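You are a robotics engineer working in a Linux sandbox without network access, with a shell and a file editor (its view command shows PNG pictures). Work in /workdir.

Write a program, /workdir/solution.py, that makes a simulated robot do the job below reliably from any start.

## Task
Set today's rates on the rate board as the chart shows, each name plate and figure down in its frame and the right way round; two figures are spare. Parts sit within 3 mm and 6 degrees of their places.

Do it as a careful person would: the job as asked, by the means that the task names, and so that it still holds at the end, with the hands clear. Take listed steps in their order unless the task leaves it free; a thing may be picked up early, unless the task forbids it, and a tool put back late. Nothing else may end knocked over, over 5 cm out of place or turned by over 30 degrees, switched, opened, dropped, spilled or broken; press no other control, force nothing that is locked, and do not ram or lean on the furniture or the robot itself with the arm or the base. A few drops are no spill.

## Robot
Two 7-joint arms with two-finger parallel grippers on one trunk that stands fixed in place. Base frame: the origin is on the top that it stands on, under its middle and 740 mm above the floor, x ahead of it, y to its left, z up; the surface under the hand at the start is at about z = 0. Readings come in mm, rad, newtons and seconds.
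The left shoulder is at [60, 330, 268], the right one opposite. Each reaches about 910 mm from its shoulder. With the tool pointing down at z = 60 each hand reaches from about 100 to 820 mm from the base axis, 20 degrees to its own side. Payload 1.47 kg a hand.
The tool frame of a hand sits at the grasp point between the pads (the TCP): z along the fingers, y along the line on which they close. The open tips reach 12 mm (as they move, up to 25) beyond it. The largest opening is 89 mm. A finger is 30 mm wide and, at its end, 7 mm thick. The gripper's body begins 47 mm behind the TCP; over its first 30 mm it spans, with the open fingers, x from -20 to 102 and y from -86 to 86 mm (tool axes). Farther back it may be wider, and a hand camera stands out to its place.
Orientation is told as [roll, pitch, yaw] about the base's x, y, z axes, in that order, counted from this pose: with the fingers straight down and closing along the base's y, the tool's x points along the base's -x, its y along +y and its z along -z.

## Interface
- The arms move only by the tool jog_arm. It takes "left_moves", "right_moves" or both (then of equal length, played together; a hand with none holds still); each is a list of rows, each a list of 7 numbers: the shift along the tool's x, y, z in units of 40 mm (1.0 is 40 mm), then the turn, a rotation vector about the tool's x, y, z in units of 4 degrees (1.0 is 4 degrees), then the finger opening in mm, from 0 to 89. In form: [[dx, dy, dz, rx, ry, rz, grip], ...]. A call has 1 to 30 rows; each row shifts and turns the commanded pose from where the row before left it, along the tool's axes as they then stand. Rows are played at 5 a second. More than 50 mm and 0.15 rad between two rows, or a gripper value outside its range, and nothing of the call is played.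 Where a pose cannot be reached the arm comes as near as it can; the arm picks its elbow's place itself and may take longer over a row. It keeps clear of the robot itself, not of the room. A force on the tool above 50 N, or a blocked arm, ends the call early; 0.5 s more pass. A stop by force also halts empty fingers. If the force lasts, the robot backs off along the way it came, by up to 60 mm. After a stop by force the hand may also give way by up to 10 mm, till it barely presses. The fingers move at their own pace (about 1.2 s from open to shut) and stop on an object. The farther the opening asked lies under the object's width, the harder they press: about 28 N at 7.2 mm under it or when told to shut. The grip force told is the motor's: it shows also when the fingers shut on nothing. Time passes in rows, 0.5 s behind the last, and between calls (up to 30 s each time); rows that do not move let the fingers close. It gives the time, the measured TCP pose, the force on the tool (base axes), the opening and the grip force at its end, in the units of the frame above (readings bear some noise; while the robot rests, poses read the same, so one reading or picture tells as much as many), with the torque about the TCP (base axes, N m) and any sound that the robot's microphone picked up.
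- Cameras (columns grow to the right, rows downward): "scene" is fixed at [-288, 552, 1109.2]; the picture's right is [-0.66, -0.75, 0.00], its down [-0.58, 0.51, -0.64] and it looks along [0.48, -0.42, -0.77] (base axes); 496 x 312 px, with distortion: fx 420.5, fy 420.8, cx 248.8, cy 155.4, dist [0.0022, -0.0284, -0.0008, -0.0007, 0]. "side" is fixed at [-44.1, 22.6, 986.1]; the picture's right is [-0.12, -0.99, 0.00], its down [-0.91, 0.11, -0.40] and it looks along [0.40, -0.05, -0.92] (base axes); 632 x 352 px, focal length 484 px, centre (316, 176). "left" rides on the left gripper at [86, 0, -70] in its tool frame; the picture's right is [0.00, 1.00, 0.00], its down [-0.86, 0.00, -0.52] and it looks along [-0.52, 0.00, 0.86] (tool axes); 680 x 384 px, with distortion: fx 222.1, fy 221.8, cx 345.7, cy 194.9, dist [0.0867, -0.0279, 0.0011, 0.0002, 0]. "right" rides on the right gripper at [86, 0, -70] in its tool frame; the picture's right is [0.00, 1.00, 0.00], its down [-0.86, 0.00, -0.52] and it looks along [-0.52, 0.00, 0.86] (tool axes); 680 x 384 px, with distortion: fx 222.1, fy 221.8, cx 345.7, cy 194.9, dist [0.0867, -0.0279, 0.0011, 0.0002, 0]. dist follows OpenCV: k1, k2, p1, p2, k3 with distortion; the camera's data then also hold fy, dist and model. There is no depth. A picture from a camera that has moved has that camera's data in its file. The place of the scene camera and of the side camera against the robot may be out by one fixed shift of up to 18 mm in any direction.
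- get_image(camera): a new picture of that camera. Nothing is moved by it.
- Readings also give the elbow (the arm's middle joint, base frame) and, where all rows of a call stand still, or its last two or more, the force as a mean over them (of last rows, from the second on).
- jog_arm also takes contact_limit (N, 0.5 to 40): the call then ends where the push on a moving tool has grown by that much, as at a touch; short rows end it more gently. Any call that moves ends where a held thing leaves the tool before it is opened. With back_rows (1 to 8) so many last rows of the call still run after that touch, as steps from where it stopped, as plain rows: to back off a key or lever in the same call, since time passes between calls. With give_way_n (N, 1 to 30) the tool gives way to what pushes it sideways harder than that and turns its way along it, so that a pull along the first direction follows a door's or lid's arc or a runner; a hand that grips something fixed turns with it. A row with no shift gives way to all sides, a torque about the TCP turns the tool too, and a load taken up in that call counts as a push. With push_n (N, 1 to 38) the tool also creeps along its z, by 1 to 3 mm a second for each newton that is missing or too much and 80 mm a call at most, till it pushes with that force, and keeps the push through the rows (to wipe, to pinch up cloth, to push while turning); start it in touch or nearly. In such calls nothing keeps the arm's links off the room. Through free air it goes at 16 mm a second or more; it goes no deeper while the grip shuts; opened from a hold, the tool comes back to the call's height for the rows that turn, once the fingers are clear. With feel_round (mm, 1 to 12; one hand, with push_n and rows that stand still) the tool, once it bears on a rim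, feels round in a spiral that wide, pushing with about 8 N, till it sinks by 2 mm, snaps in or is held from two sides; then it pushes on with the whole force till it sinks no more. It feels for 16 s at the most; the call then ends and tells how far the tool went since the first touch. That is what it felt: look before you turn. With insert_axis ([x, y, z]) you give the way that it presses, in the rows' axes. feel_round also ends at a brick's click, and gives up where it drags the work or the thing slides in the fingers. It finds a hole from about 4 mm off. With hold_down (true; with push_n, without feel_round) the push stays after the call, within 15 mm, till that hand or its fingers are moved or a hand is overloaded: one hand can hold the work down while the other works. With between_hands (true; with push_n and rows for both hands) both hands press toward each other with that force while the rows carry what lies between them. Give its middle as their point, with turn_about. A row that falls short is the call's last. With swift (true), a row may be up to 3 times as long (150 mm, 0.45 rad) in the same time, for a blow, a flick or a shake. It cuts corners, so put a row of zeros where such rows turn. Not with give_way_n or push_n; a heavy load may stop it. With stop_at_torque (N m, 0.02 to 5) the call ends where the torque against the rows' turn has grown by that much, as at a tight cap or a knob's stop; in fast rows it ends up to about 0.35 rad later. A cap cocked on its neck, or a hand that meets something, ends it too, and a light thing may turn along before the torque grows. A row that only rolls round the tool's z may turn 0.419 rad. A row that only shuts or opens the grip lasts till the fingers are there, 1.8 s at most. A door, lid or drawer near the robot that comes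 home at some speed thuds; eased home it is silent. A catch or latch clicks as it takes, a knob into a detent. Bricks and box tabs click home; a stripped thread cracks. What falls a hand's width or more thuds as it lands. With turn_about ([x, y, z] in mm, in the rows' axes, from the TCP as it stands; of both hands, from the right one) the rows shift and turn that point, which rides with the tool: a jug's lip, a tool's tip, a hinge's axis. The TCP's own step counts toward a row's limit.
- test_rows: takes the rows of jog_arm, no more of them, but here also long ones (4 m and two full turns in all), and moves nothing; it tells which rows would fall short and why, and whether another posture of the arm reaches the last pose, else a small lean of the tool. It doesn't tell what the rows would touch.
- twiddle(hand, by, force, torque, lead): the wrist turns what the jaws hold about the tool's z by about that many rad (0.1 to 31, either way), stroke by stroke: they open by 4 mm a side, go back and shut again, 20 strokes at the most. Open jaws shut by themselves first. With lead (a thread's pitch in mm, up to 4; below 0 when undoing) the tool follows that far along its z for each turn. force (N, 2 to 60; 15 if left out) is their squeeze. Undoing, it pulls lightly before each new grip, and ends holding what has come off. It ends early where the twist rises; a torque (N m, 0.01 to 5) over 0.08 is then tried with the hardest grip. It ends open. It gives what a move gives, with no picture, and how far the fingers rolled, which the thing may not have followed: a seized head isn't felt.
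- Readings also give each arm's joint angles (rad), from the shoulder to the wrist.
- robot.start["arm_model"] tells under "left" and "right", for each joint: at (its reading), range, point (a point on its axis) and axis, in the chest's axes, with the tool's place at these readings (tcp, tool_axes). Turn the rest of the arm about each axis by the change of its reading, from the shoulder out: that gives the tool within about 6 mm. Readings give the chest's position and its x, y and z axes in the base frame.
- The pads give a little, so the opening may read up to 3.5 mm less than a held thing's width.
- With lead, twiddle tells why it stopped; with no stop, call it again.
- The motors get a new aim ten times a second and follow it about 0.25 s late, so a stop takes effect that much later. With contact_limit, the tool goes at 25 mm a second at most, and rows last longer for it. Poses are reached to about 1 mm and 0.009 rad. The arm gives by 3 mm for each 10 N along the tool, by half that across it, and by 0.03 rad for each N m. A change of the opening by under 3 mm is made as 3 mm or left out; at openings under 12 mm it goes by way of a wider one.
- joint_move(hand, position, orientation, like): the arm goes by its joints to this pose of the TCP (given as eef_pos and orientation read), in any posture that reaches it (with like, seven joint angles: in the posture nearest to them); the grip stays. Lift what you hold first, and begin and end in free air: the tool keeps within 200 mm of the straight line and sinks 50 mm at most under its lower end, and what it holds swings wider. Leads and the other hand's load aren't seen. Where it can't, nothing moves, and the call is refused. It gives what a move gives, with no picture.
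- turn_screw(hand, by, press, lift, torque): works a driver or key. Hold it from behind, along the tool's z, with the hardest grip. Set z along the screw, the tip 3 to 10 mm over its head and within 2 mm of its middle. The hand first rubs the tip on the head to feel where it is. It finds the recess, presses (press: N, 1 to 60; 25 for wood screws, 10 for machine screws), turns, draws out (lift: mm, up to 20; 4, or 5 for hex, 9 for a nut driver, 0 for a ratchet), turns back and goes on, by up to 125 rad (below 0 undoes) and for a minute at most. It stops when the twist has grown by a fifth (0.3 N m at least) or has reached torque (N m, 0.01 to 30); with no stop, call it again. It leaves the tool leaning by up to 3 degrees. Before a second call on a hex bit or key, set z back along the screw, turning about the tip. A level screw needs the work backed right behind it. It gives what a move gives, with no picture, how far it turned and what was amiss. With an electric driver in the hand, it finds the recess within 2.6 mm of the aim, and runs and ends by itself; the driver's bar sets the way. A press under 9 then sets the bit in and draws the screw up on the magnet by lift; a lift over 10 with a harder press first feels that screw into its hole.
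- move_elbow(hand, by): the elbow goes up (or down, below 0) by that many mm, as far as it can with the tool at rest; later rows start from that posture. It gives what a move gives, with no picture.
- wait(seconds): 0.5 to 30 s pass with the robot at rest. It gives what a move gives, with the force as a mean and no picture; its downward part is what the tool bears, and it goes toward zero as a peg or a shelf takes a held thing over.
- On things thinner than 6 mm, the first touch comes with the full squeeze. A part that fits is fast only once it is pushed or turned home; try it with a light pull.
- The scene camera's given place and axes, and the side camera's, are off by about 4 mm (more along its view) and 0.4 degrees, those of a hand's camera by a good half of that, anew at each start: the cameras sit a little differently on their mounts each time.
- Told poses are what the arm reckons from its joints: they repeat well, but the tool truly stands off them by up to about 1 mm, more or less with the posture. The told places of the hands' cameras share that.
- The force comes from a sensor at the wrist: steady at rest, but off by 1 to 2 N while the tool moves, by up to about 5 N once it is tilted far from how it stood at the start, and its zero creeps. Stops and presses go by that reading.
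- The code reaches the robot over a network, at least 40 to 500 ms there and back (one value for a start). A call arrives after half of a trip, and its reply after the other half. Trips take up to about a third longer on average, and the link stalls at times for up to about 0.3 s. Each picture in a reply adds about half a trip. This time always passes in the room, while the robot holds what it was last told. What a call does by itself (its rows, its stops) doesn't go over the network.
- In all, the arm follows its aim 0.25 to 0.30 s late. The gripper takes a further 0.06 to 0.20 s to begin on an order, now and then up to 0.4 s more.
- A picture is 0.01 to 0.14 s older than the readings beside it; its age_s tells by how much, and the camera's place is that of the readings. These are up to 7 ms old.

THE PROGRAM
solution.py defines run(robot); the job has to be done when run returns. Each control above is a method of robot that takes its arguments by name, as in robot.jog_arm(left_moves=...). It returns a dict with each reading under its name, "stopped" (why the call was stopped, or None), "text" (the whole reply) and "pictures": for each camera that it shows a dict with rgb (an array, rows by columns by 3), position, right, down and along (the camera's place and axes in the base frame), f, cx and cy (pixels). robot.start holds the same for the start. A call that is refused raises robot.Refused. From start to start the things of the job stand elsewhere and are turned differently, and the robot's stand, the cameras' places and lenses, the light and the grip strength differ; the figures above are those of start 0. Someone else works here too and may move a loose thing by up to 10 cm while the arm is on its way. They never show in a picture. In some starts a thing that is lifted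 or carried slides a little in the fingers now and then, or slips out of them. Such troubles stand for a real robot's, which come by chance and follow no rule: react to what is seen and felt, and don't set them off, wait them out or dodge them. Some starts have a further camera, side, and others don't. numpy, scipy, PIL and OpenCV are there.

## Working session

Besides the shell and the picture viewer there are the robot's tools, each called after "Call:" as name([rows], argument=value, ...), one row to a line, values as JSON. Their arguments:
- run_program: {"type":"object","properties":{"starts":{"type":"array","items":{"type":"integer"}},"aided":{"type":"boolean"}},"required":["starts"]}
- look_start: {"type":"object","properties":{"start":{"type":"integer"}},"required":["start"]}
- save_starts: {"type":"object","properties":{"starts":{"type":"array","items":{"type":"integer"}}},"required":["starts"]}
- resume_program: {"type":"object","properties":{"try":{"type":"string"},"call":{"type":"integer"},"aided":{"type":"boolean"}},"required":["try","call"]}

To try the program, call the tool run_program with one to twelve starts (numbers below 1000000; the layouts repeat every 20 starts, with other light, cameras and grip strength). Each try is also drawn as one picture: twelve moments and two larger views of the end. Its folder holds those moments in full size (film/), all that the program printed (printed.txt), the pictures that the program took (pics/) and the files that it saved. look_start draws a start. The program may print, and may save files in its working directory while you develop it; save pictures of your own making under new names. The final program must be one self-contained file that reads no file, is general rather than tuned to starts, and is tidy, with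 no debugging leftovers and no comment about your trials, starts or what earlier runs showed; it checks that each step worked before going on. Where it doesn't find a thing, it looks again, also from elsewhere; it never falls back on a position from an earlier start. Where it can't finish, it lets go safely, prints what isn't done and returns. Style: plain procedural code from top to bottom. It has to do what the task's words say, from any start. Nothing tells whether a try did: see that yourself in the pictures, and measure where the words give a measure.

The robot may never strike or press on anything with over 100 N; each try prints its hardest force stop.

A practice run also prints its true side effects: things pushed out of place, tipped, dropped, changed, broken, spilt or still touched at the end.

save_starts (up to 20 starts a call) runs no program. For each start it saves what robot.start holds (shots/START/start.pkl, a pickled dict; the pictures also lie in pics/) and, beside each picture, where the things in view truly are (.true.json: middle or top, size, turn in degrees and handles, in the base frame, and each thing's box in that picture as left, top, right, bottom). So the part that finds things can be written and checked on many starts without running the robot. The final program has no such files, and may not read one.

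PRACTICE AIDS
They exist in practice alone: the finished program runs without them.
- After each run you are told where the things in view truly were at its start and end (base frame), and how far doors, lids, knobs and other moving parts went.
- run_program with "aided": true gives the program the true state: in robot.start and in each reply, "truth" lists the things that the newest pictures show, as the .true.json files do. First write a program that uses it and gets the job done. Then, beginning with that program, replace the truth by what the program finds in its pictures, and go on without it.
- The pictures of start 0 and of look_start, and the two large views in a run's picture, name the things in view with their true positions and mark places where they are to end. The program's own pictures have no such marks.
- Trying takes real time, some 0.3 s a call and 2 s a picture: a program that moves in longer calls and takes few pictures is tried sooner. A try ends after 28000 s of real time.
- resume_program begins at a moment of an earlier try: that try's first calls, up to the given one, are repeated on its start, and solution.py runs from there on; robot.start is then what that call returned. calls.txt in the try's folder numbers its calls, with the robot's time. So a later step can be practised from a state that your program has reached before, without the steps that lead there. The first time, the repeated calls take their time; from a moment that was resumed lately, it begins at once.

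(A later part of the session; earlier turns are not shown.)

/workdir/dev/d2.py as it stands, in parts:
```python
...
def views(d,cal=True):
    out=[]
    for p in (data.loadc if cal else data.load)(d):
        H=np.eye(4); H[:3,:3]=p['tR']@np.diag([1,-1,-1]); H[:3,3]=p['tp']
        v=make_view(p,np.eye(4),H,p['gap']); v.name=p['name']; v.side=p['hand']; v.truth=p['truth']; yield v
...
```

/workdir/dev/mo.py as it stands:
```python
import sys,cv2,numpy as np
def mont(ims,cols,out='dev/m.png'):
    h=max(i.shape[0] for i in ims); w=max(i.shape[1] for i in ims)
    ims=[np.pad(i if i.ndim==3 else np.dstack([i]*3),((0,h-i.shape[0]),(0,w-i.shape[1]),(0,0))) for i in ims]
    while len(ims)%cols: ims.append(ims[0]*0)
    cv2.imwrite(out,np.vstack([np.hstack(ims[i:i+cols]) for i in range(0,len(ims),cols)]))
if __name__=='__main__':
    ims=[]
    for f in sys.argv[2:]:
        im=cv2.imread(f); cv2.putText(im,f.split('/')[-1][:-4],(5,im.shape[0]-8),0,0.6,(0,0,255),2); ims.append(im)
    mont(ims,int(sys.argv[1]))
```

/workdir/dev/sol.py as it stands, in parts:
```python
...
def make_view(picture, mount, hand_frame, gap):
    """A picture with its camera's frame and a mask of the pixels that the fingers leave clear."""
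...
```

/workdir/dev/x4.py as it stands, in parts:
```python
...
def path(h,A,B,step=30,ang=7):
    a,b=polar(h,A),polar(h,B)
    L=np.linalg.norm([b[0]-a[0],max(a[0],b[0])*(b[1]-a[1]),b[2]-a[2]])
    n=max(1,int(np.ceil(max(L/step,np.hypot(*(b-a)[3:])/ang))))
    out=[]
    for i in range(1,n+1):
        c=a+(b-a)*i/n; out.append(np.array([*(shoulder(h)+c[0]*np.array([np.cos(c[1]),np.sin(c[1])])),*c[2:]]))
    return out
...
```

Call:
run_program(starts=[0,2,10], aided=true)

```text
start 0: the program ran to its end; ended at 1384 s after 1028 calls; force stops 0; side effects: none; picture: runs/007_start0/film.png
truly, at the start (base frame, mm): rate board middle [333.0, 30.0, 11.0], turned -90.0 degrees; roasted gram plate middle [304.0, 302.0, 13.0], turned -88.0 degrees; ratlami sev plate middle [246.0, 309.0, 13.0], turned -92.0 degrees; aloo sev plate middle [420.0, 303.0, 13.0], turned -89.0 degrees; gathiya plate middle [362.0, 307.0, 13.0], turned -91.0 degrees; figure one tile middle [362.0, -265.0, 13.0], turned -88.0 degrees; figure six tile middle [246.0, -327.0, 13.0], turned -83.0 degrees; figure two tile middle [420.0, -203.0, 13.0], turned -85.0 degrees; figure seven tile middle [173.0, -312.0, 9.0], turned -172.0 degrees; figure two tile middle [304.0, -327.0, 13.0], turned -94.0 degrees; figure four tile middle [420.0, -265.0, 13.0], turned -83.0 degrees; figure three tile middle [304.0, -203.0, 13.0], turned -99.0 degrees; figure five tile middle [362.0, -327.0, 13.0], turned -84.0 degrees; rate chart middle [628.0, 30.0, 132.0], turned -90.0 degrees; figure eight tile middle [304.0, -265.0, 13.0], turned -85.0 degrees; figure tray middle [333.0, -265.0, 7.0], turned -90.0 degrees
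truly, at the end (base frame, mm): rate board middle [333.0, 30.0, 11.0], turned -90.0 degrees; roasted gram plate middle [405.0, 99.0, 25.0], turned -90.0 degrees; ratlami sev plate middle [347.0, 98.0, 25.0], turned -90.0 degrees; aloo sev plate middle [289.0, 98.0, 25.0], turned -90.0 degrees; gathiya plate middle [231.0, 98.0, 25.0], turned -90.0 degrees; figure one tile middle [404.0, -25.0, 25.0], turned -90.0 degrees; figure six tile middle [405.0, -80.0, 25.0], turned -89.0 degrees; figure two tile middle [289.0, -25.0, 25.0], turned -90.0 degrees; figure seven tile middle [172.0, -310.0, 9.0], turned -170.0 degrees; figure two tile middle [347.0, -26.0, 25.0], turned -90.0 degrees; figure four tile middle [289.0, -81.0, 25.0], turned -90.0 degrees; figure three tile middle [231.0, -26.0, 25.0], turned -90.0 degrees; figure five tile middle [230.0, -80.0, 25.0], turned -90.0 degrees; name plate tray middle [333.0, 305.0, 7.0], turned -90.0 degrees; figure eight tile middle [304.0, -265.0, 13.0], turned -85.0 degrees; figure tray middle [333.0, -265.0, 7.0], turned -90.0 degrees
Not done; not set: 7

start 2: the program ran to its end; ended at 557 s after 462 calls; force stops 0; side effects: none; picture: runs/007_start2/film.png
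truly, at the start (base frame, mm): rate board middle [283.0, 30.0, 11.0], turned -90.0 degrees; roasted gram plate middle [247.0, 334.0, 13.0], turned -86.0 degrees; ratlami sev plate middle [189.0, 340.0, 13.0], turned -90.0 degrees; aloo sev plate middle [363.0, 339.0, 13.0], turned -87.0 degrees; gathiya plate middle [305.0, 341.0, 13.0], turned -89.0 degrees; figure one tile middle [312.0, -265.0, 13.0], turned -88.0 degrees; figure six tile middle [189.0, -350.0, 13.0], turned -82.0 degrees; figure two tile middle [370.0, -203.0, 13.0], turned -85.0 degrees; figure seven tile middle [196.0, -203.0, 13.0], turned -95.0 degrees; figure two tile middle [254.0, -327.0, 13.0], turned -94.0 degrees; figure four tile middle [370.0, -265.0, 13.0], turned -83.0 degrees; figure three tile middle [254.0, -203.0, 13.0], turned -99.0 degrees; figure five tile middle [312.0, -327.0, 13.0], turned -84.0 degrees; rate chart middle [578.0, 30.0, 132.0], turned -90.0 degrees; figure tray middle [283.0, -265.0, 7.0], turned -90.0 degrees; figure eight tile middle [254.0, -265.0, 13.0], turned -85.0 degrees
truly, at the end (base frame, mm): rate board middle [283.0, 30.0, 11.0], turned -90.0 degrees; roasted gram plate middle [355.0, 99.0, 25.0], turned -90.0 degrees; ratlami sev plate middle [297.0, 98.0, 25.0], turned -90.0 degrees; aloo sev plate middle [240.0, 98.0, 25.0], turned -90.0 degrees; gathiya plate middle [181.0, 98.0, 25.0], turned -90.0 degrees; figure one tile middle [355.0, -25.0, 25.0], turned -90.0 degrees; figure six tile middle [354.0, -80.0, 25.0], turned -90.0 degrees; figure two tile middle [239.0, -27.0, 25.0], turned -90.0 degrees; figure seven tile middle [297.0, -80.0, 25.0], turned -90.0 degrees; figure two tile middle [297.0, -26.0, 25.0], turned -90.0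 degrees; figure four tile middle [240.0, -81.0, 25.0], turned -90.0 degrees; figure three tile middle [181.0, -26.0, 25.0], turned -90.0 degrees; figure five tile middle [181.0, -80.0, 25.0], turned -90.0 degrees; name plate tray middle [276.0, 338.0, 7.0], turned -88.0 degrees; figure eight tile middle [254.0, -265.0, 13.0], turned -85.0 degrees; figure tray middle [283.0, -265.0, 7.0], turned -90.0 degrees
Not done; the last look found no board

start 10: the program ran to its end; ended at 493 s after 432 calls; force stops 0; side effects: none; picture: runs/007_start10/film.png
truly, at the start (base frame, mm): rate board middle [333.0, 80.0, 11.0], turned -90.0 degrees; roasted gram plate middle [301.0, 353.0, 13.0], turned -87.0 degrees; ratlami sev plate middle [243.0, 359.0, 13.0], turned -91.0 degrees; aloo sev plate middle [417.0, 356.0, 13.0], turned -88.0 degrees; gathiya plate middle [359.0, 359.0, 13.0], turned -90.0 degrees; figure one tile middle [362.0, -215.0, 13.0], turned -88.0 degrees; figure six tile middle [175.0, -216.0, 9.0], turned -147.0 degrees; figure two tile middle [420.0, -153.0, 13.0], turned -85.0 degrees; figure seven tile middle [225.0, -294.0, 13.0], turned 74.0 degrees; figure two tile middle [304.0, -277.0, 13.0], turned -94.0 degrees; figure four tile middle [420.0, -215.0, 13.0], turned -83.0 degrees; figure three tile middle [304.0, -153.0, 13.0], turned -99.0 degrees; figure five tile middle [362.0, -277.0, 13.0], turned -84.0 degrees; figure eight tile middle [304.0, -215.0, 13.0], turned -85.0 degrees; figure tray middle [333.0, -215.0, 7.0], turned -90.0 degrees; figure zero tile middle [246.0, -215.0, 13.0], turned -91.0 degrees
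truly, at the end (base frame, mm): rate board middle [333.0, 80.0, 11.0], turned -90.0 degrees; roasted gram plate middle [405.0, 148.0, 25.0], turned -90.0 degrees; ratlami sev plate middle [347.0, 148.0, 25.0], turned -90.0 degrees; aloo sev plate middle [289.0, 148.0, 25.0], turned -90.0 degrees; gathiya plate middle [231.0, 148.0, 25.0], turned -90.0 degrees; figure one tile middle [405.0, 25.0, 25.0], turned -90.0 degrees; figure six tile middle [405.0, -30.0, 25.0], turned -90.0 degrees; figure two tile middle [290.0, 24.0, 25.0], turned -90.0 degrees; figure seven tile middle [347.0, -31.0, 25.0], turned -90.0 degrees; figure two tile middle [347.0, 24.0, 25.0], turned -90.0 degrees; figure four tile middle [289.0, -30.0, 25.0], turned -90.0 degrees; figure three tile middle [231.0, 24.0, 25.0], turned -90.0 degrees; figure five tile middle [232.0, -30.0, 25.0], turned -90.0 degrees; name plate tray middle [330.0, 357.0, 7.0], turned -89.0 degrees; figure eight tile middle [304.0, -215.0, 13.0], turned -85.0 degrees; figure tray middle [333.0, -215.0, 7.0], turned -90.0 degrees
The rates are set as the chart shows.
```

```bash
cd /workdir; cut -c1-220 runs/007_start0/out.txt | head -24; echo ...; grep -n -m1 "right 7" runs/007_start0/out.txt; awk '/right 7/{f=1} f' runs/007_start0/out.txt | grep -v short | head -24 | cut -c1-220; tail -qn1 runs/007*/out.txt
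```

```text
   5.8 #3 board_in v0 332.7 31.1 16.0 -89.9 0.0 0.0
   7.8 #5 chart_in v1 601.0 31.2 120.6 -90.0 -0.0 60.0 Roa16Rat27Alo24Gat35
  11.2 #7 chart_in v2 602.5 32.4 120.7 -90.0 -0.0 60.0 Roa16Rat27Alo24Gat35
  26.5 #17 fit_mount [4, 4, 3, 4, 4] -0.7 -0.9 -2.5 0.1 -0.1 -0.1 | 332.1 29.9 16.0 -90.0 0.0 0.0 err 0.25
  44.5 #28 fit_mount [4, 4, 4, 4, 4] -0.1 -0.2 1.4 -0.1 0.0 -0.3 | 332.6 29.1 16.0 -90.0 0.0 0.0 err 0.34
  51.0 #31 parts_in v13 Roa(303,301,23,-88) Rat(245,308,22,-91) Gat(361,306,22,-91) Alo(419,303,21,-88)
  58.6 #33 parts_in v14 Gat(360,307,22,-91) Roa(303,302,23,-88) Alo(418,303,22,-88) Rat(245,309,22,-92)
  67.2 #37 examine left Roasted Gram ['v15', 'v16'] last v16 303.6 301.8 22.0 -88.0 0.0 0.0 TRUE 304 302 22 -88.0 t0
  67.2 #38 choose_grasp ((0, 0), 0, 48, -3.8)
  84.6 #46 take True v18 303.4 301.8 22.1 -88.0 0.0 0.0 gap 34.0 held 0.3 0.0 -15.3 0.0 0.0 0.0 seen 0.3 -0.5 -15.2 0.0 -0.3 0.6  TRUE 304 302 22 -88.0 t0
  89.5 #49 follow_slide v19 held 0.3 0.0 -15.3 0.0 0.0 0.0 | 405.1 96.4 65.7 -89.6 -0.2 0.2 TRUE 406 97 66 -90.0 t1
  96.1 #53 lower h -0.1 403.9 98.1 34.0 -90.0 0.0 0.0
 105.2 #60 examine left Roasted Gram ['v20', 'v21'] last v21 404.5 98.4 33.5 -90.0 0.0 0.0 TRUE 405 99 34 -90.0 t0
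 105.2 #60 sits_in True -0.4 0.4 -0.5 -0.0 0.0 0.0
 110.6 #64 examine left Ratlami Sev ['v22', 'v23'] last v23 245.4 309.3 21.7 -92.1 0.0 0.0 TRUE 246 309 22 -92.0 t0
 110.6 #65 choose_grasp ((0, 0), 0, 48, -3.8)
 121.1 #72 take True v25 245.4 309.4 21.7 -92.1 0.0 0.0 gap 34.0 held 0.1 0.0 -15.1 0.0 0.0 0.0 seen 0.1 -0.1 -14.6 -0.2 0.1 0.5  TRUE 246 309 22 -92.0 t0
 126.3 #75 follow_slide v26 held 0.1 0.0 -15.1 0.0 0.0 0.0 | 347.9 98.4 65.9 -90.2 -0.1 0.1 TRUE 349 98 67 -90.0 t0
 133.0 #79 lower h -0.9 345.9 98.1 34.0 -90.0 0.0 0.0
 143.1 #86 examine left Ratlami Sev ['v27', 'v28'] last v28 346.3 98.6 33.4 -90.1 0.0 0.0 TRUE 347 98 34 -90.0 t0
 143.1 #86 sits_in True -0.5 0.2 -0.6 -0.2 0.0 0.0
 148.7 #90 examine left Aloo Sev ['v29', 'v30'] last v30 419.3 303.1 22.0 -89.0 0.0 0.0 TRUE 420 303 22 -89.0 t0
 148.7 #91 choose_grasp ((0, 0), 0, 48, -3.8)
 158.8 #98 take True v32 419.3 303.1 22.1 -89.0 0.0 0.0 gap 34.0 held -0.2 0.0 -14.3 0.0 0.0 0.0 seen -0.5 -0.4 -14.3 -0.2 -0.1 0.1  TRUE 420 303 22 -89.0 t0
...
59: 348.8 #224 examine right 7 ['v66', 'v67'] last v67 172.9 -312.6 18.6 -172.2 0.0 0.0 TRUE 173 -312 18 -172.0 t0
 348.8 #224 examine right 7 ['v66', 'v67'] last v67 172.9 -312.6 18.6 -172.2 0.0 0.0 TRUE 173 -312 18 -172.0 t0
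 348.8 #227 choose_grasp ((180, 0), 15, 48, 15.7)
 360.5 #232 take False v68 172.9 -312.6 18.4 -172.3 0.0 0.0 gap 48.4 held 9.5 0.0 -59.1 180.0 15.0 0.0 seen None  TRUE 173 -312 18 -172.0 t0
 368.0 #238 examine right 7 ['v69', 'v70'] last v70 173.6 -312.7 18.9 -172.2 0.0 0.0 TRUE 173 -312 18 -172.0 t0
 368.0 #241 choose_grasp ((180, 0), 15, 48, 17.3)
 379.1 #248 take True v72 173.6 -312.7 18.9 -172.2 0.0 0.0 gap 34.0 held -1.5 0.0 -17.6 180.0 15.0 0.0 seen -0.6 -0.0 -16.6 179.7 15.2 -0.3  TRUE 173 -312 18 -172.0 t0
 384.8 #251 follow_slide v73 held -1.5 0.0 -17.6 180.0 15.0 0.0 | 346.4 -81.3 66.3 -89.8 0.3 -0.1 TRUE 347 -81 65 -90.0 t0
 384.8 #251 follow_board FAILED [73]
 386.9 #253 follow_board FAILED [74]
 399.5 #259 lower h -0.8 173.6 -312.7 18.9 -172.2 0.0 0.0
 410.4 #267 examine right 7 ['v75', 'v76'] last v76 172.9 -312.6 18.3 -172.0 0.0 0.0 TRUE 173 -312 18 -172.0 t0
 410.4 #267 follow_board FAILED [75, 76]
 413.8 #269 board_in v77 332.1 29.1 16.0 -90.0 0.0 0.0
 413.8 #269 sits_in False 231.8 -173.2 -15.7 -82.0 0.0 0.0
 420.1 #273 examine right 7 ['v78', 'v79'] last v79 173.6 -312.3 19.0 -171.9 0.0 0.0 TRUE 173 -312 18 -172.0 t0
 420.1 #276 choose_grasp ((180, 0), 15, 48, 21.6)
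 433.5 #283 take True v81 173.1 -312.7 18.4 -171.3 0.0 0.0 gap 34.0 held -1.7 0.0 -16.9 180.0 15.0 0.0 seen -1.0 -0.0 -15.3 179.8 15.5 -0.4  TRUE 173 -312 18 -171.0 t0
 439.4 #286 follow_slide v82 held -1.7 0.0 -16.9 180.0 15.0 0.0 | 344.6 -80.7 65.3 -89.9 -0.0 -0.2 TRUE 344 -80 65 -90.0 t0
 439.4 #286 follow_board FAILED [82]
 441.5 #288 follow_board FAILED [83]
 453.9 #294 lower h -0.7 173.1 -312.7 18.4 -171.3 0.0 0.0
 465.9 #302 examine right 7 ['v84', 'v85'] last v85 172.3 -313.0 18.6 -171.6 0.0 0.0 TRUE 172 -312 18 -171.0 t0
 465.9 #302 follow_board FAILED [84, 85]
 469.3 #304 board_in v86 332.5 29.1 16.0 -90.0 0.0 0.0
1384.3 #1028 END real 1905 cpu 61 views 236
 492.5 #432 END real 698 cpu 37 views 115
 557.4 #462 END real 786 cpu 32 views 128
```

```bash
cd /workdir && grep -v short runs/007_start2/out.txt | cut -c1-200 | sed -n 8,40p; grep -c short runs/007_start2/out.txt; grep -A8 "right 6" runs/007_start2/out.txt | grep -v short | cut -c1-200; grep -E "board_in|STOP|SOUND|REF|FAIL" runs/007_start2/out.txt | head -8; grep -E "board_in|STOP|SOUND|REF|FAIL|False|None" runs/007_start10/out.txt | cut -c1-200
```

```text
  61.7 #39 examine left Roasted Gram ['v16', 'v17'] last v17 246.7 333.5 21.7 -86.4 0.0 0.0 TRUE 247 334 22 -86.0 t0
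  61.7 #40 choose_grasp ((0, 0), 0, 48, -3.8)
  74.0 #47 take True v19 246.7 333.5 21.8 -86.4 0.0 0.0 gap 34.0 held 0.1 0.0 -14.8 0.0 0.0 0.0 seen -0.1 -0.3 -14.5 -0.2 -0.3 0.4  TRUE 247 335 22 -86.0 t0
  78.7 #50 follow_slide v20 held 0.1 0.0 -14.8 0.0 0.0 0.0 | 355.0 97.2 65.9 -90.3 -0.1 0.1 TRUE 356 98 67 -90.0 t0
  84.4 #54 lower h -0.3 353.8 97.1 34.0 -90.0 0.0 0.0
  93.3 #61 examine left Roasted Gram ['v21', 'v22'] last v22 354.4 97.5 33.9 -89.9 0.0 0.0 TRUE 355 99 34 -90.0 t0
  93.3 #61 sits_in True -0.4 0.3 -0.1 0.1 0.0 0.0
  98.1 #65 examine left Ratlami Sev ['v23', 'v24'] last v24 188.3 339.4 21.2 -90.8 0.0 0.0 TRUE 189 340 22 -90.0 t0
  98.1 #111 choose_grasp ((180, -38), 15, 48, 8.4)
 116.5 #118 take True v26 188.9 339.1 22.0 -90.4 0.0 0.0 gap 34.0 held -38.5 -0.0 -26.3 180.0 15.0 0.0 seen -38.2 -0.2 -25.8 179.9 15.0 0.2  TRUE 189 340 22 -90.0 t0
 121.6 #121 follow_slide v27 held -38.5 -0.0 -26.3 180.0 15.0 0.0 | 295.0 96.4 65.4 -90.2 0.3 0.3 TRUE 296 97 66 -90.0 t1
 121.6 #121 follow_board FAILED [27]
 130.1 #128 lower h 1.3 296.1 96.8 34.0 -90.0 0.0 0.0
 139.0 #135 examine left Ratlami Sev ['v29', 'v30'] last v30 296.8 97.4 34.4 -89.7 0.0 0.0 TRUE 297 98 34 -90.0 t0
 139.0 #135 sits_in True -0.5 0.8 0.4 0.3 0.0 0.0
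 144.6 #139 examine left Aloo Sev ['v31', 'v32'] last v32 362.6 338.0 21.3 -87.4 0.0 0.0 TRUE 363 339 22 -87.0 t0
 144.6 #140 choose_grasp ((0, 0), 0, 48, -3.8)
 152.4 #147 take True v34 362.6 337.9 21.9 -87.4 0.0 0.0 gap 34.0 held 0.3 0.0 -14.4 0.0 0.0 0.0 seen -0.2 -0.4 -14.5 0.2 -0.3 -0.0  TRUE 364 339 22 -88.0 t0
 156.9 #150 follow_slide v35 held 0.3 0.0 -14.4 0.0 0.0 0.0 | 237.1 97.7 65.4 -90.0 -0.1 0.0 TRUE 238 99 66 -90.0 t0
 162.6 #154 lower h -0.2 238.1 97.2 34.0 -90.0 0.0 0.0
 170.8 #161 examine left Aloo Sev ['v36', 'v37'] last v37 238.9 96.9 33.7 -90.0 0.0 0.0 TRUE 240 98 34 -90.0 t0
 170.8 #161 sits_in True 0.2 0.6 -0.3 0.0 0.0 0.0
 175.6 #165 examine left Gathiya ['v38', 'v39'] last v39 304.8 340.5 21.8 -89.6 0.0 0.0 TRUE 305 341 22 -89.0 t0
 175.6 #166 choose_grasp ((0, 0), 0, 48, -3.8)
 183.3 #173 take True v41 304.6 340.6 21.7 -89.6 0.0 0.0 gap 34.0 held -0.3 0.0 -14.3 0.0 0.0 0.0 seen -0.7 -0.3 -14.4 -0.0 0.1 0.7  TRUE 305 341 22 -90.0 t0
 188.0 #176 follow_slide v42 held -0.3 0.0 -14.3 0.0 0.0 0.0 | 178.9 98.1 66.8 -90.0 -0.3 -0.1 TRUE 180 99 67 -90.0 t0
 193.6 #180 lower h -0.3 180.0 97.3 34.0 -90.0 0.0 0.0
 204.3 #189 examine left Gathiya ['v43', 'v45'] last v45 180.3 97.0 33.3 -90.2 0.0 0.0 TRUE 181 98 34 -90.0 t0
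 204.3 #189 sits_in True 0.1 0.2 -0.7 -0.2 0.0 0.0
 209.1 #192 parts_in v46 6(189,-350,22,-82) 0(196,-266,21,-90) 1(312,-266,21,-89) 5(312,-327,23,-84) 8(254,-265,21,-84) 4(370,-265,23,-82) 7(196,-203,21,-95) 2(254,-327,22,-93) 3(254,-203,22,-98) 2(37
 215.8 #194 parts_in v47 1(313,-265,20,-88) 4(371,-264,18,-83) 6(191,-350,24,-81) 2(254,-328,20,-93) 2(371,-202,19,-85) 5(313,-327,22,-84) 3(254,-203,20,-98)
 223.1 #198 examine right 1 ['v48', 'v49'] last v49 312.9 -265.9 22.1 -87.8 0.0 0.0 TRUE 312 -265 22 -88.0 t0
 223.1 #199 choose_grasp ((180, 0), 0, 48, -3.8)
54
 263.1 #225 examine right 6 ['v55', 'v56'] last v56 190.3 -350.2 22.3 -81.9 0.0 0.0 TRUE 189 -350 22 -82.0 t0
--
 293.5 #257 examine right 6 ['v60', 'v61'] last v61 355.0 -80.0 33.9 -90.0 0.0 0.0 TRUE 354 -80 34 -90.0 t0
 293.5 #257 sits_in True -0.3 -1.1 -0.1 -0.2 0.0 0.0
 299.1 #261 examine right 2 ['v62', 'v63'] last v63 255.1 -327.5 22.3 -93.6 0.0 0.0 TRUE 254 -327 22 -94.0 t0
 299.1 #262 choose_grasp ((180, 0), 0, 48, -3.8)
 307.7 #269 take True v65 255.1 -327.4 22.5 -93.6 0.0 0.0 gap 34.0 held 0.3 -0.0 -14.8 -180.0 0.0 0.0 seen 1.4 -0.0 -13.6 -179.5 0.5 -0.1  TRUE 254 -327 22 -94.0 t0
 312.9 #272 follow_slide v66 held 0.3 -0.0 -14.8 -180.0 0.0 0.0 | 297.6 -26.1 65.8 -90.0 0.1 0.0 TRUE 297 -26 65 -90.0 t0
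 318.5 #276 lower h 0.3 297.5 -26.3 34.0 -89.9 0.0 0.0
 327.8 #283 examine right 2 ['v67', 'v68'] last v68 297.9 -26.1 34.3 -90.2 0.0 0.0 TRUE 297 -26 34 -90.0 t0
 327.8 #283 sits_in True -0.2 0.3 0.3 -0.3 0.0 0.0
   5.7 #3 board_in v0 283.0 28.0 16.0 -90.2 0.0 0.0
 121.6 #121 follow_board FAILED [27]
 481.7 #415 board_in v104 None
 484.4 #417 board_in v105 None
 487.1 #419 board_in v106 None
 489.8 #421 board_in v107 None
 491.7 #423 board_in v108 None
 497.3 #425 board_in v109 None
   4.3 #3 board_in v0 334.4 78.2 16.0 -90.0 0.0 0.0
  97.9 #70 take False v25 243.4 358.5 21.6 -91.0 0.0 0.0 gap 47.5 held None seen None doubted TRUE 310 372 22 -89.0 t0
 108.2 #79 examine left Ratlami Sev None last v28 243.4 358.5 21.6 -91.0 0.0 0.0 TRUE 310 372 22 -89.0 t0
 258.6 #205 take False v61 175.2 -215.4 17.7 -147.1 0.0 0.0 gap 48.2 held -0.9 0.0 -24.2 180.0 15.0 0.0 seen None  TRUE 175 -216 18 -147.0 t0
 273.4 #227 take False v64 175.8 -214.5 18.5 -147.1 0.0 0.0 gap 48.2 held -0.7 0.0 -22.8 180.0 15.0 0.0 seen None  TRUE 175 -216 18 -147.0 t0
 489.4 #431 board_in v114 333.0 80.5 16.0 -90.1 0.0 0.0
```

```bash
cd /workdir && ls runs/007_start0 runs/007_start0/pics | head -12; sed -n 226,236p runs/007_start0/calls.txt | cut -c1-300; grep -A14 -m1 "right 6" runs/007_start10/out.txt | cut -c1-200;  awk '/right 6/{f=1} f' runs/007_start10/out.txt | grep -v short | sed -n 4,14p | cut -c1-200; awk '/right 6/{f=1} f' runs/007_start2/out.txt | grep -v short | sed -n 2,6p | cut -c1-200
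cat > dev/vw.py <<'E'
import sys,pickle,time; sys.path.insert(0,'dev')
from sol import *
from mo import mont
def load(d): return pickle.load(open(f'runs/{d}/views.pkl','rb'))
def mk(e):
    v=make_view(dict(e['lens'],rgb=cv2.imdecode(e['png'],1)[:,:,::-1]),e['mount'],e['hand'],e['gap']); v.truth=e['truth']; v.side=e['side']; return v
if __name__=='__main__':
    ims=[]
    for a in sys.argv[2:]:
        if '_' in a: L=load(a); d=a; continue
        im=cv2.imdecode(L[int(a)]['png'],1); cv2.putText(im,d+' v'+a,(5,376),0,0.6,(0,0,255),2); ims.append(im)
    mont(ims,int(sys.argv[1]))
E
python3 dev/vw.py 3 007_start0 68 73 007_start2 104 007_start10 59 60 61
```

```text
runs/007_start0:
calls.txt
film
film.png
out.txt
pics
printed.txt
solution.py
views.pkl

runs/007_start0/pics:
000_left.json
226 349.9 s test_rows
227 350.2 s test_rows
228 353.9 s jog_arm
229 354.9 s jog_arm
230 355.2 s get_image
231 356.5 s jog_arm
232 360.5 s jog_arm
233 362.3 s jog_arm
234 364.0 s joint_move
235 365.6 s jog_arm
236 365.9 s get_image
 249.3 #192 examine right 6 ['v59', 'v60'] last v60 175.3 -215.7 17.6 -146.6 0.0 0.0 TRUE 175 -216 18 -147.0 t0
 249.3 #193   short right hand would fall short: row 4 (row 4: joint 2, 4 at its end (1 is at the shoulder); short by 25
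 249.3 #194   short right hand would fall short: row 2 (row 2: joint 2, 4 at its end (1 is at the shoulder); short by 25
 249.3 #195   short right hand would fall short: row 6 (row 6: joint 2, 4 at its end (1 is at the shoulder); short by 25
 249.3 #196   short right hand would fall short: row 2 (row 2: joint 2, 4 at its end (1 is at the shoulder); short by 25
 249.3 #197   short right hand would fall short: row 6 (row 6: joint 2, 4 at its end (1 is at the shoulder); short by 25
 249.3 #198   short right hand would fall short: row 4 (row 4: joint 2, 4 at its end (1 is at the shoulder); short by 25
 249.3 #199 choose_grasp ((180, 0), 15, 48, 9.8)
 258.6 #205 take False v61 175.2 -215.4 17.7 -147.1 0.0 0.0 gap 48.2 held -0.9 0.0 -24.2 180.0 15.0 0.0 seen None  TRUE 175 -216 18 -147.0 t0
 265.4 #212 examine right 6 ['v62', 'v63'] last v63 175.9 -214.5 18.6 -146.9 0.0 0.0 TRUE 175 -216 18 -147.0 t0
 265.4 #213   short right hand would fall short: row 4, 5, 6, 7 (row 4: joint 2, 4 at its end (1 is at the shoulder); sh
 265.4 #214   short right hand would fall short: row 3 (row 3: joint 2, 4 at its end (1 is at the shoulder); short by 25
 265.4 #215   short right hand would fall short: row 4, 5, 6, 7 (row 4: joint 2, 4 at its end (1 is at the shoulder); sh
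 265.4 #216   short right hand would fall short: row 3, 4, 5, 6, 7 (row 3: joint 2, 4 at its end (1 is at the shoulder);
 265.4 #217   short right hand would fall short: row 3 (row 3: joint 2, 4 at its end (1 is at the shoulder); short by 25
 265.4 #212 examine right 6 ['v62', 'v63'] last v63 175.9 -214.5 18.6 -146.9 0.0 0.0 TRUE 175 -216 18 -147.0 t0
 265.4 #221 choose_grasp ((180, 0), 15, 48, 12.4)
 273.4 #227 take False v64 175.8 -214.5 18.5 -147.1 0.0 0.0 gap 48.2 held -0.7 0.0 -22.8 180.0 15.0 0.0 seen None  TRUE 175 -216 18 -147.0 t0
 280.7 #234 examine right 6 ['v65', 'v66'] last v66 175.8 -214.7 18.2 -146.9 0.0 0.0 TRUE 175 -216 18 -147.0 t0
 280.7 #244 choose_grasp ((270, 0), 15, 44, 15.6)
 291.7 #252 take True v68 175.8 -214.8 18.3 -147.0 0.0 0.0 gap 29.9 held -0.9 -0.0 -20.3 90.0 0.0 -15.0 seen 0.4 -0.4 -18.9 89.9 -0.5 -16.0  TRUE 176 -215 18 -147.0 t0
 295.9 #255 follow_slide v69 held -0.9 -0.0 -20.3 90.0 0.0 -15.0 | 405.5 -28.9 65.9 -90.0 0.1 -0.2 TRUE 406 -30 66 -90.0 t1
 301.1 #259 lower h 0.4 405.3 -28.9 34.0 -90.0 0.0 0.0
 310.2 #266 examine right 6 ['v70', 'v71'] last v71 405.5 -28.6 33.6 -89.8 0.0 0.0 TRUE 405 -30 34 -90.0 t0
 310.2 #266 sits_in True -0.7 0.5 -0.4 0.2 0.0 0.0
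 314.6 #270 examine right 2 ['v72', 'v73'] last v73 303.9 -276.3 21.6 -93.7 0.0 0.0 TRUE 304 -277 22 -94.0 t0
 263.1 #235 choose_grasp ((90, 0), 15, 44, 1.7)
 275.1 #243 take True v58 190.5 -350.0 22.6 -81.8 0.0 0.0 gap 30.0 held -0.7 -0.0 -20.2 -90.0 0.0 15.0 seen -2.1 -0.1 -21.9 -90.0 -0.2 14.8  TRUE 189 -350 22 -82.0 t0
 280.5 #246 follow_slide v59 held -0.7 -0.0 -20.2 -90.0 0.0 15.0 | 355.4 -80.1 67.0 -89.8 0.0 0.1 TRUE 354 -80 66 -90.0 t0
 286.0 #250 lower h 1.0 356.0 -80.3 34.0 -89.9 0.0 0.0
 293.5 #257 examine right 6 ['v60', 'v61'] last v61 355.0 -80.0 33.9 -90.0 0.0 0.0 TRUE 354 -80 34 -90.0 t0
```

View /workdir/dev/m.png

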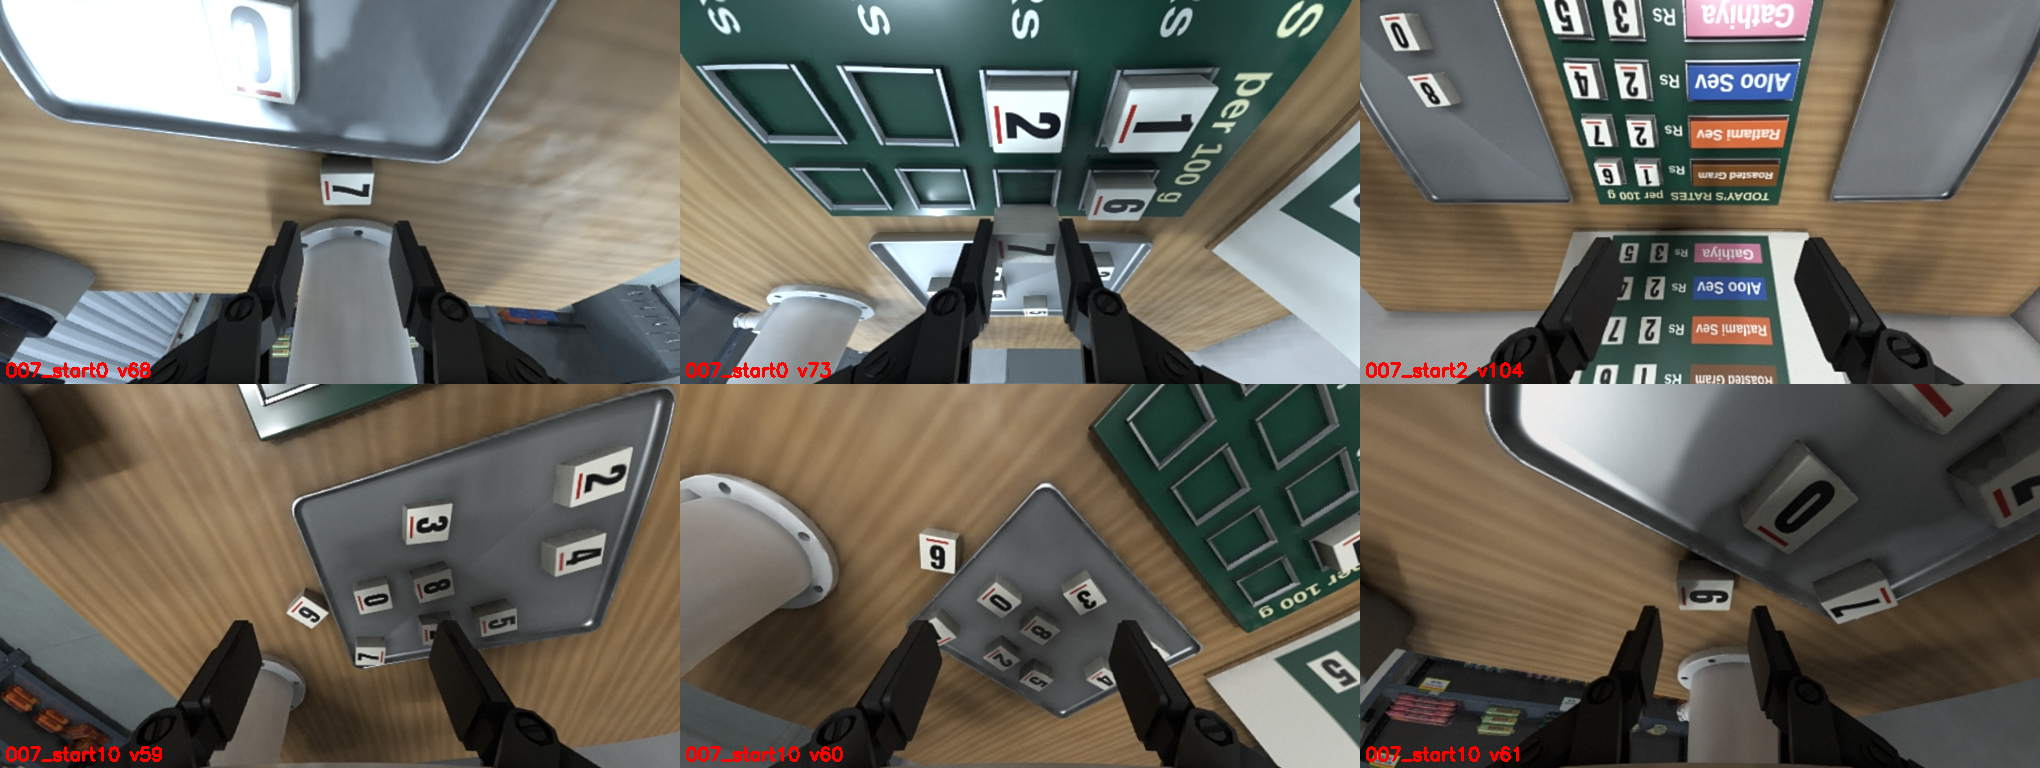

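```bash
cd /workdir && ls dev runs && cat dev/p_head.py dev/p_const.py dev/p_move.py
```

```text
dev:
build.py
cal.pkl
cal2.pkl
ch.pkl
d2.py
data.py
e1.py
e2.py
e3.py
e4.py
faces.pkl
font.py
m.png
m2.png
m_scene0.png
m_scene1.png
m_side0.png
m_side1.png
mo.py
mont.py
o1
p_const.py
p_find.py
p_font.py
p_head.py
p_job.py
p_log.py
p_move.py
p_see.py
sol.py
summ.py
summ.txt
summ2.py
t1.py
t2.py
t3.py
t4.py
t5.py
t6.py
vw.py
x1.py
x2.py
x3.py
x4.py
xlib.py
xlib2.py

runs:
002_start0
003_start0
004_start0
005_start2
006_start1
006_start10
006_start13
006_start16
006_start4
006_start7
007_start0
007_start10
007_start2
"""Sets the name plates and figures on the rate board as the chart shows.

Everything is found by its print in the pictures of the hand cameras. Lengths are in mm and
angles in degrees. A frame is a 4 x 4 matrix in base axes. The frame of a printed face has x
along the line of print, y up the print and z out of the face. The frame of a hand sits at the
TCP, with x toward its camera and z toward its wrist; a pose lists the arguments of frame().
"""
from itertools import product
from types import SimpleNamespace

import cv2
import numpy as np
from numpy.lib.stride_tricks import sliding_window_view
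from numpy.linalg import inv, norm
from scipy.optimize import least_squares
from scipy.signal import fftconvolve
from scipy.spatial.transform import Rotation

# The things of the job.
FIGURE_SIZE = (30, 34)
PLATE_SIZE = (120, 34)
THICKNESS = 18
BOARD_SIZE = (290, 270)
BOARD_TOP = 16
RIM_HEIGHT = 6
TRAY_TOP = 13
ROWS = (72, 14, -44, -102)
PLATE_COLUMN = -68
MARK_COLUMN = 16
FIGURE_COLUMNS = (56, 110)
CHART_SIZE = (420, 340)
CHART_SLOPE = 60
CHART_SCALE = 0.96

# The robot and its way of working.
CAMERA_PLACE = (86, 0, 70)
PARK = (380, 400, 330)
LOOK_HEIGHT = 130  # of the TCP
CARRY_HEIGHT = 66  # of a carried part's face
PART_LEVEL = 26  # about where the faces of lying parts are
GRIP_DEPTH = 10
SQUEEZE = 9
TOUCH = 4  # N
ALIKE = 0.8  # least correlation at which a print counts as seen

# The lettering, one character to the mm.
SHADES = " .:-=+*#%@"
# ---------------------------------------------------------------- the hands

def make_hand(robot, name, side):
    shoulder = np.add(robot.start["arm_model"][name]["point"][0], robot.start["chest position"])
    hand = SimpleNamespace(robot=robot, name=name, side=side, shoulder=frame(*shoulder[:2]),
                           park=frame(*np.multiply(PARK, (1, side, 1))), mount=frame(),
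                           offset=np.zeros(3), grip=89)
    note(hand, robot.start)
    return hand


def note(hand, reply):
    """Takes a reply's readings over and tells why its call was stopped, if it was."""
    roll, pitch, yaw = np.degrees(reply[hand.name + "_orientation"])
    position = reply[hand.name + "_eef_pos"] + hand.offset
    hand.frame = frame(*position, yaw, pitch, roll) @ frame(yaw=180)
    hand.gap = reply[hand.name + "_finger_gap"]
    return reply["stopped"]


def look(hand):
    """Takes a picture, and brings the hand's told place in line with that of its camera."""
    picture = hand.robot.get_image(camera=hand.name)["pictures"][hand.name]
    change = picture["position"] - apply(hand.frame, CAMERA_PLACE)
    hand.offset, hand.frame = hand.offset + change, frame(*change) @ hand.frame
    return make_view(picture, hand.mount, hand.frame, hand.gap)


def polar(hand, place):
    """Radius and bearing about the shoulder, height, turn off the bearing, pitch and roll."""
    x, y, z, yaw, pitch, roll = pose_of(inv(hand.shoulder) @ place)
    bearing = np.degrees(np.arctan2(y, x))
    return np.array([np.hypot(x, y), bearing, z, (yaw - bearing + 180) % 360 - 180, pitch, roll])


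def from_polar(hand, radius, bearing, z, *angles):
    return hand.shoulder @ frame(yaw=bearing) @ frame(radius, 0, z, *angles)


def way(hand, stations, step, turn):
    """Frames through the stations, round the shoulder and within the wrist's range."""
    frames = [stations[0]]
    for station in stations[1:]:
        start, end = polar(hand, frames[-1]), polar(hand, station)
        out, round_, up, spin, pitch, roll = end - start
        length = norm([out, max(start[0], end[0]) * np.radians(round_), up])
        count = int(max(length / step, norm([round_ + spin, pitch, roll]) / turn)) + 1
        frames += [from_polar(hand, *each) for each in np.linspace(start, end, count + 1)[1:]]
    return frames


def rows_along(hand, frames, grip):
    rows = []
    for before, after in zip(frames, frames[1:]):
        change = inv(before) @ after
        turn = Rotation.from_matrix(change[:3, :3]).as_rotvec(degrees=True)
        rows.append(np.r_[change[:3, 3] / (40, -40, -40), turn / (4, -4, -4), grip].tolist())
    return {hand.name + "_moves": rows}


def move(hand, goal, step=25, **limits):
    """Moves the hand to a frame and tells why it was stopped, if it was."""
    frames = way(hand, [hand.frame, goal], step, 7)
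    for first in range(0, len(frames) - 1, 30):
        rows = rows_along(hand, frames[first:first + 31], hand.grip)
        stopped = note(hand, hand.robot.jog_arm(**rows, **limits))
        if stopped:
            return stopped
    return None


def set_grip(hand, opening):
    hand.grip = opening
    move(hand, hand.frame)


def rise(hand):
    """Goes straight up into free air."""
    for _ in range(3):
        if hand.frame[2, 3] < LOOK_HEIGHT - 10:
            radius, bearing, z, *angles = polar(hand, hand.frame)
            if radius < 220 and z < 70:
                move(hand, from_polar(hand, radius, bearing, 75, *angles))
            move(hand, from_polar(hand, max(radius, 220), bearing, LOOK_HEIGHT, *angles))


def swing(hand, goal):
    """Goes through free air to a frame, in a posture with the elbow up."""
    rise(hand)
    bearing, turn = hand.side * np.radians(polar(hand, goal)[[1, 3]])
    pose = pose_of(goal @ frame(yaw=180))
    try:
        note(hand, hand.robot.joint_move(hand=hand.name, position=pose[:3].tolist(),
                                         orientation=np.radians(pose[:2:-1]).tolist(),
                                         like=[-float(bearing), -0.4, 0, 2.6, 0, 0.9, float(turn)]))
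    except hand.robot.Refused:
        move(hand, goal)


def park_others(job, working):
    for hand in job.hands:
        if hand is not working and norm(hand.frame - hand.park) > 5:
            swing(hand, hand.park)


def look_from(job, hand, place):
    park_others(job, hand)
    swing(hand, place)
    if hand.grip < 89:
        set_grip(hand, 89)
    return look(hand)


def in_reach(hand, stations):
    try:
        reply = hand.robot.test_rows(**rows_along(hand, way(hand, stations, 120, 40), hand.grip))
    except hand.robot.Refused:
        return False
    return "fall short" not in reply["text"]
```

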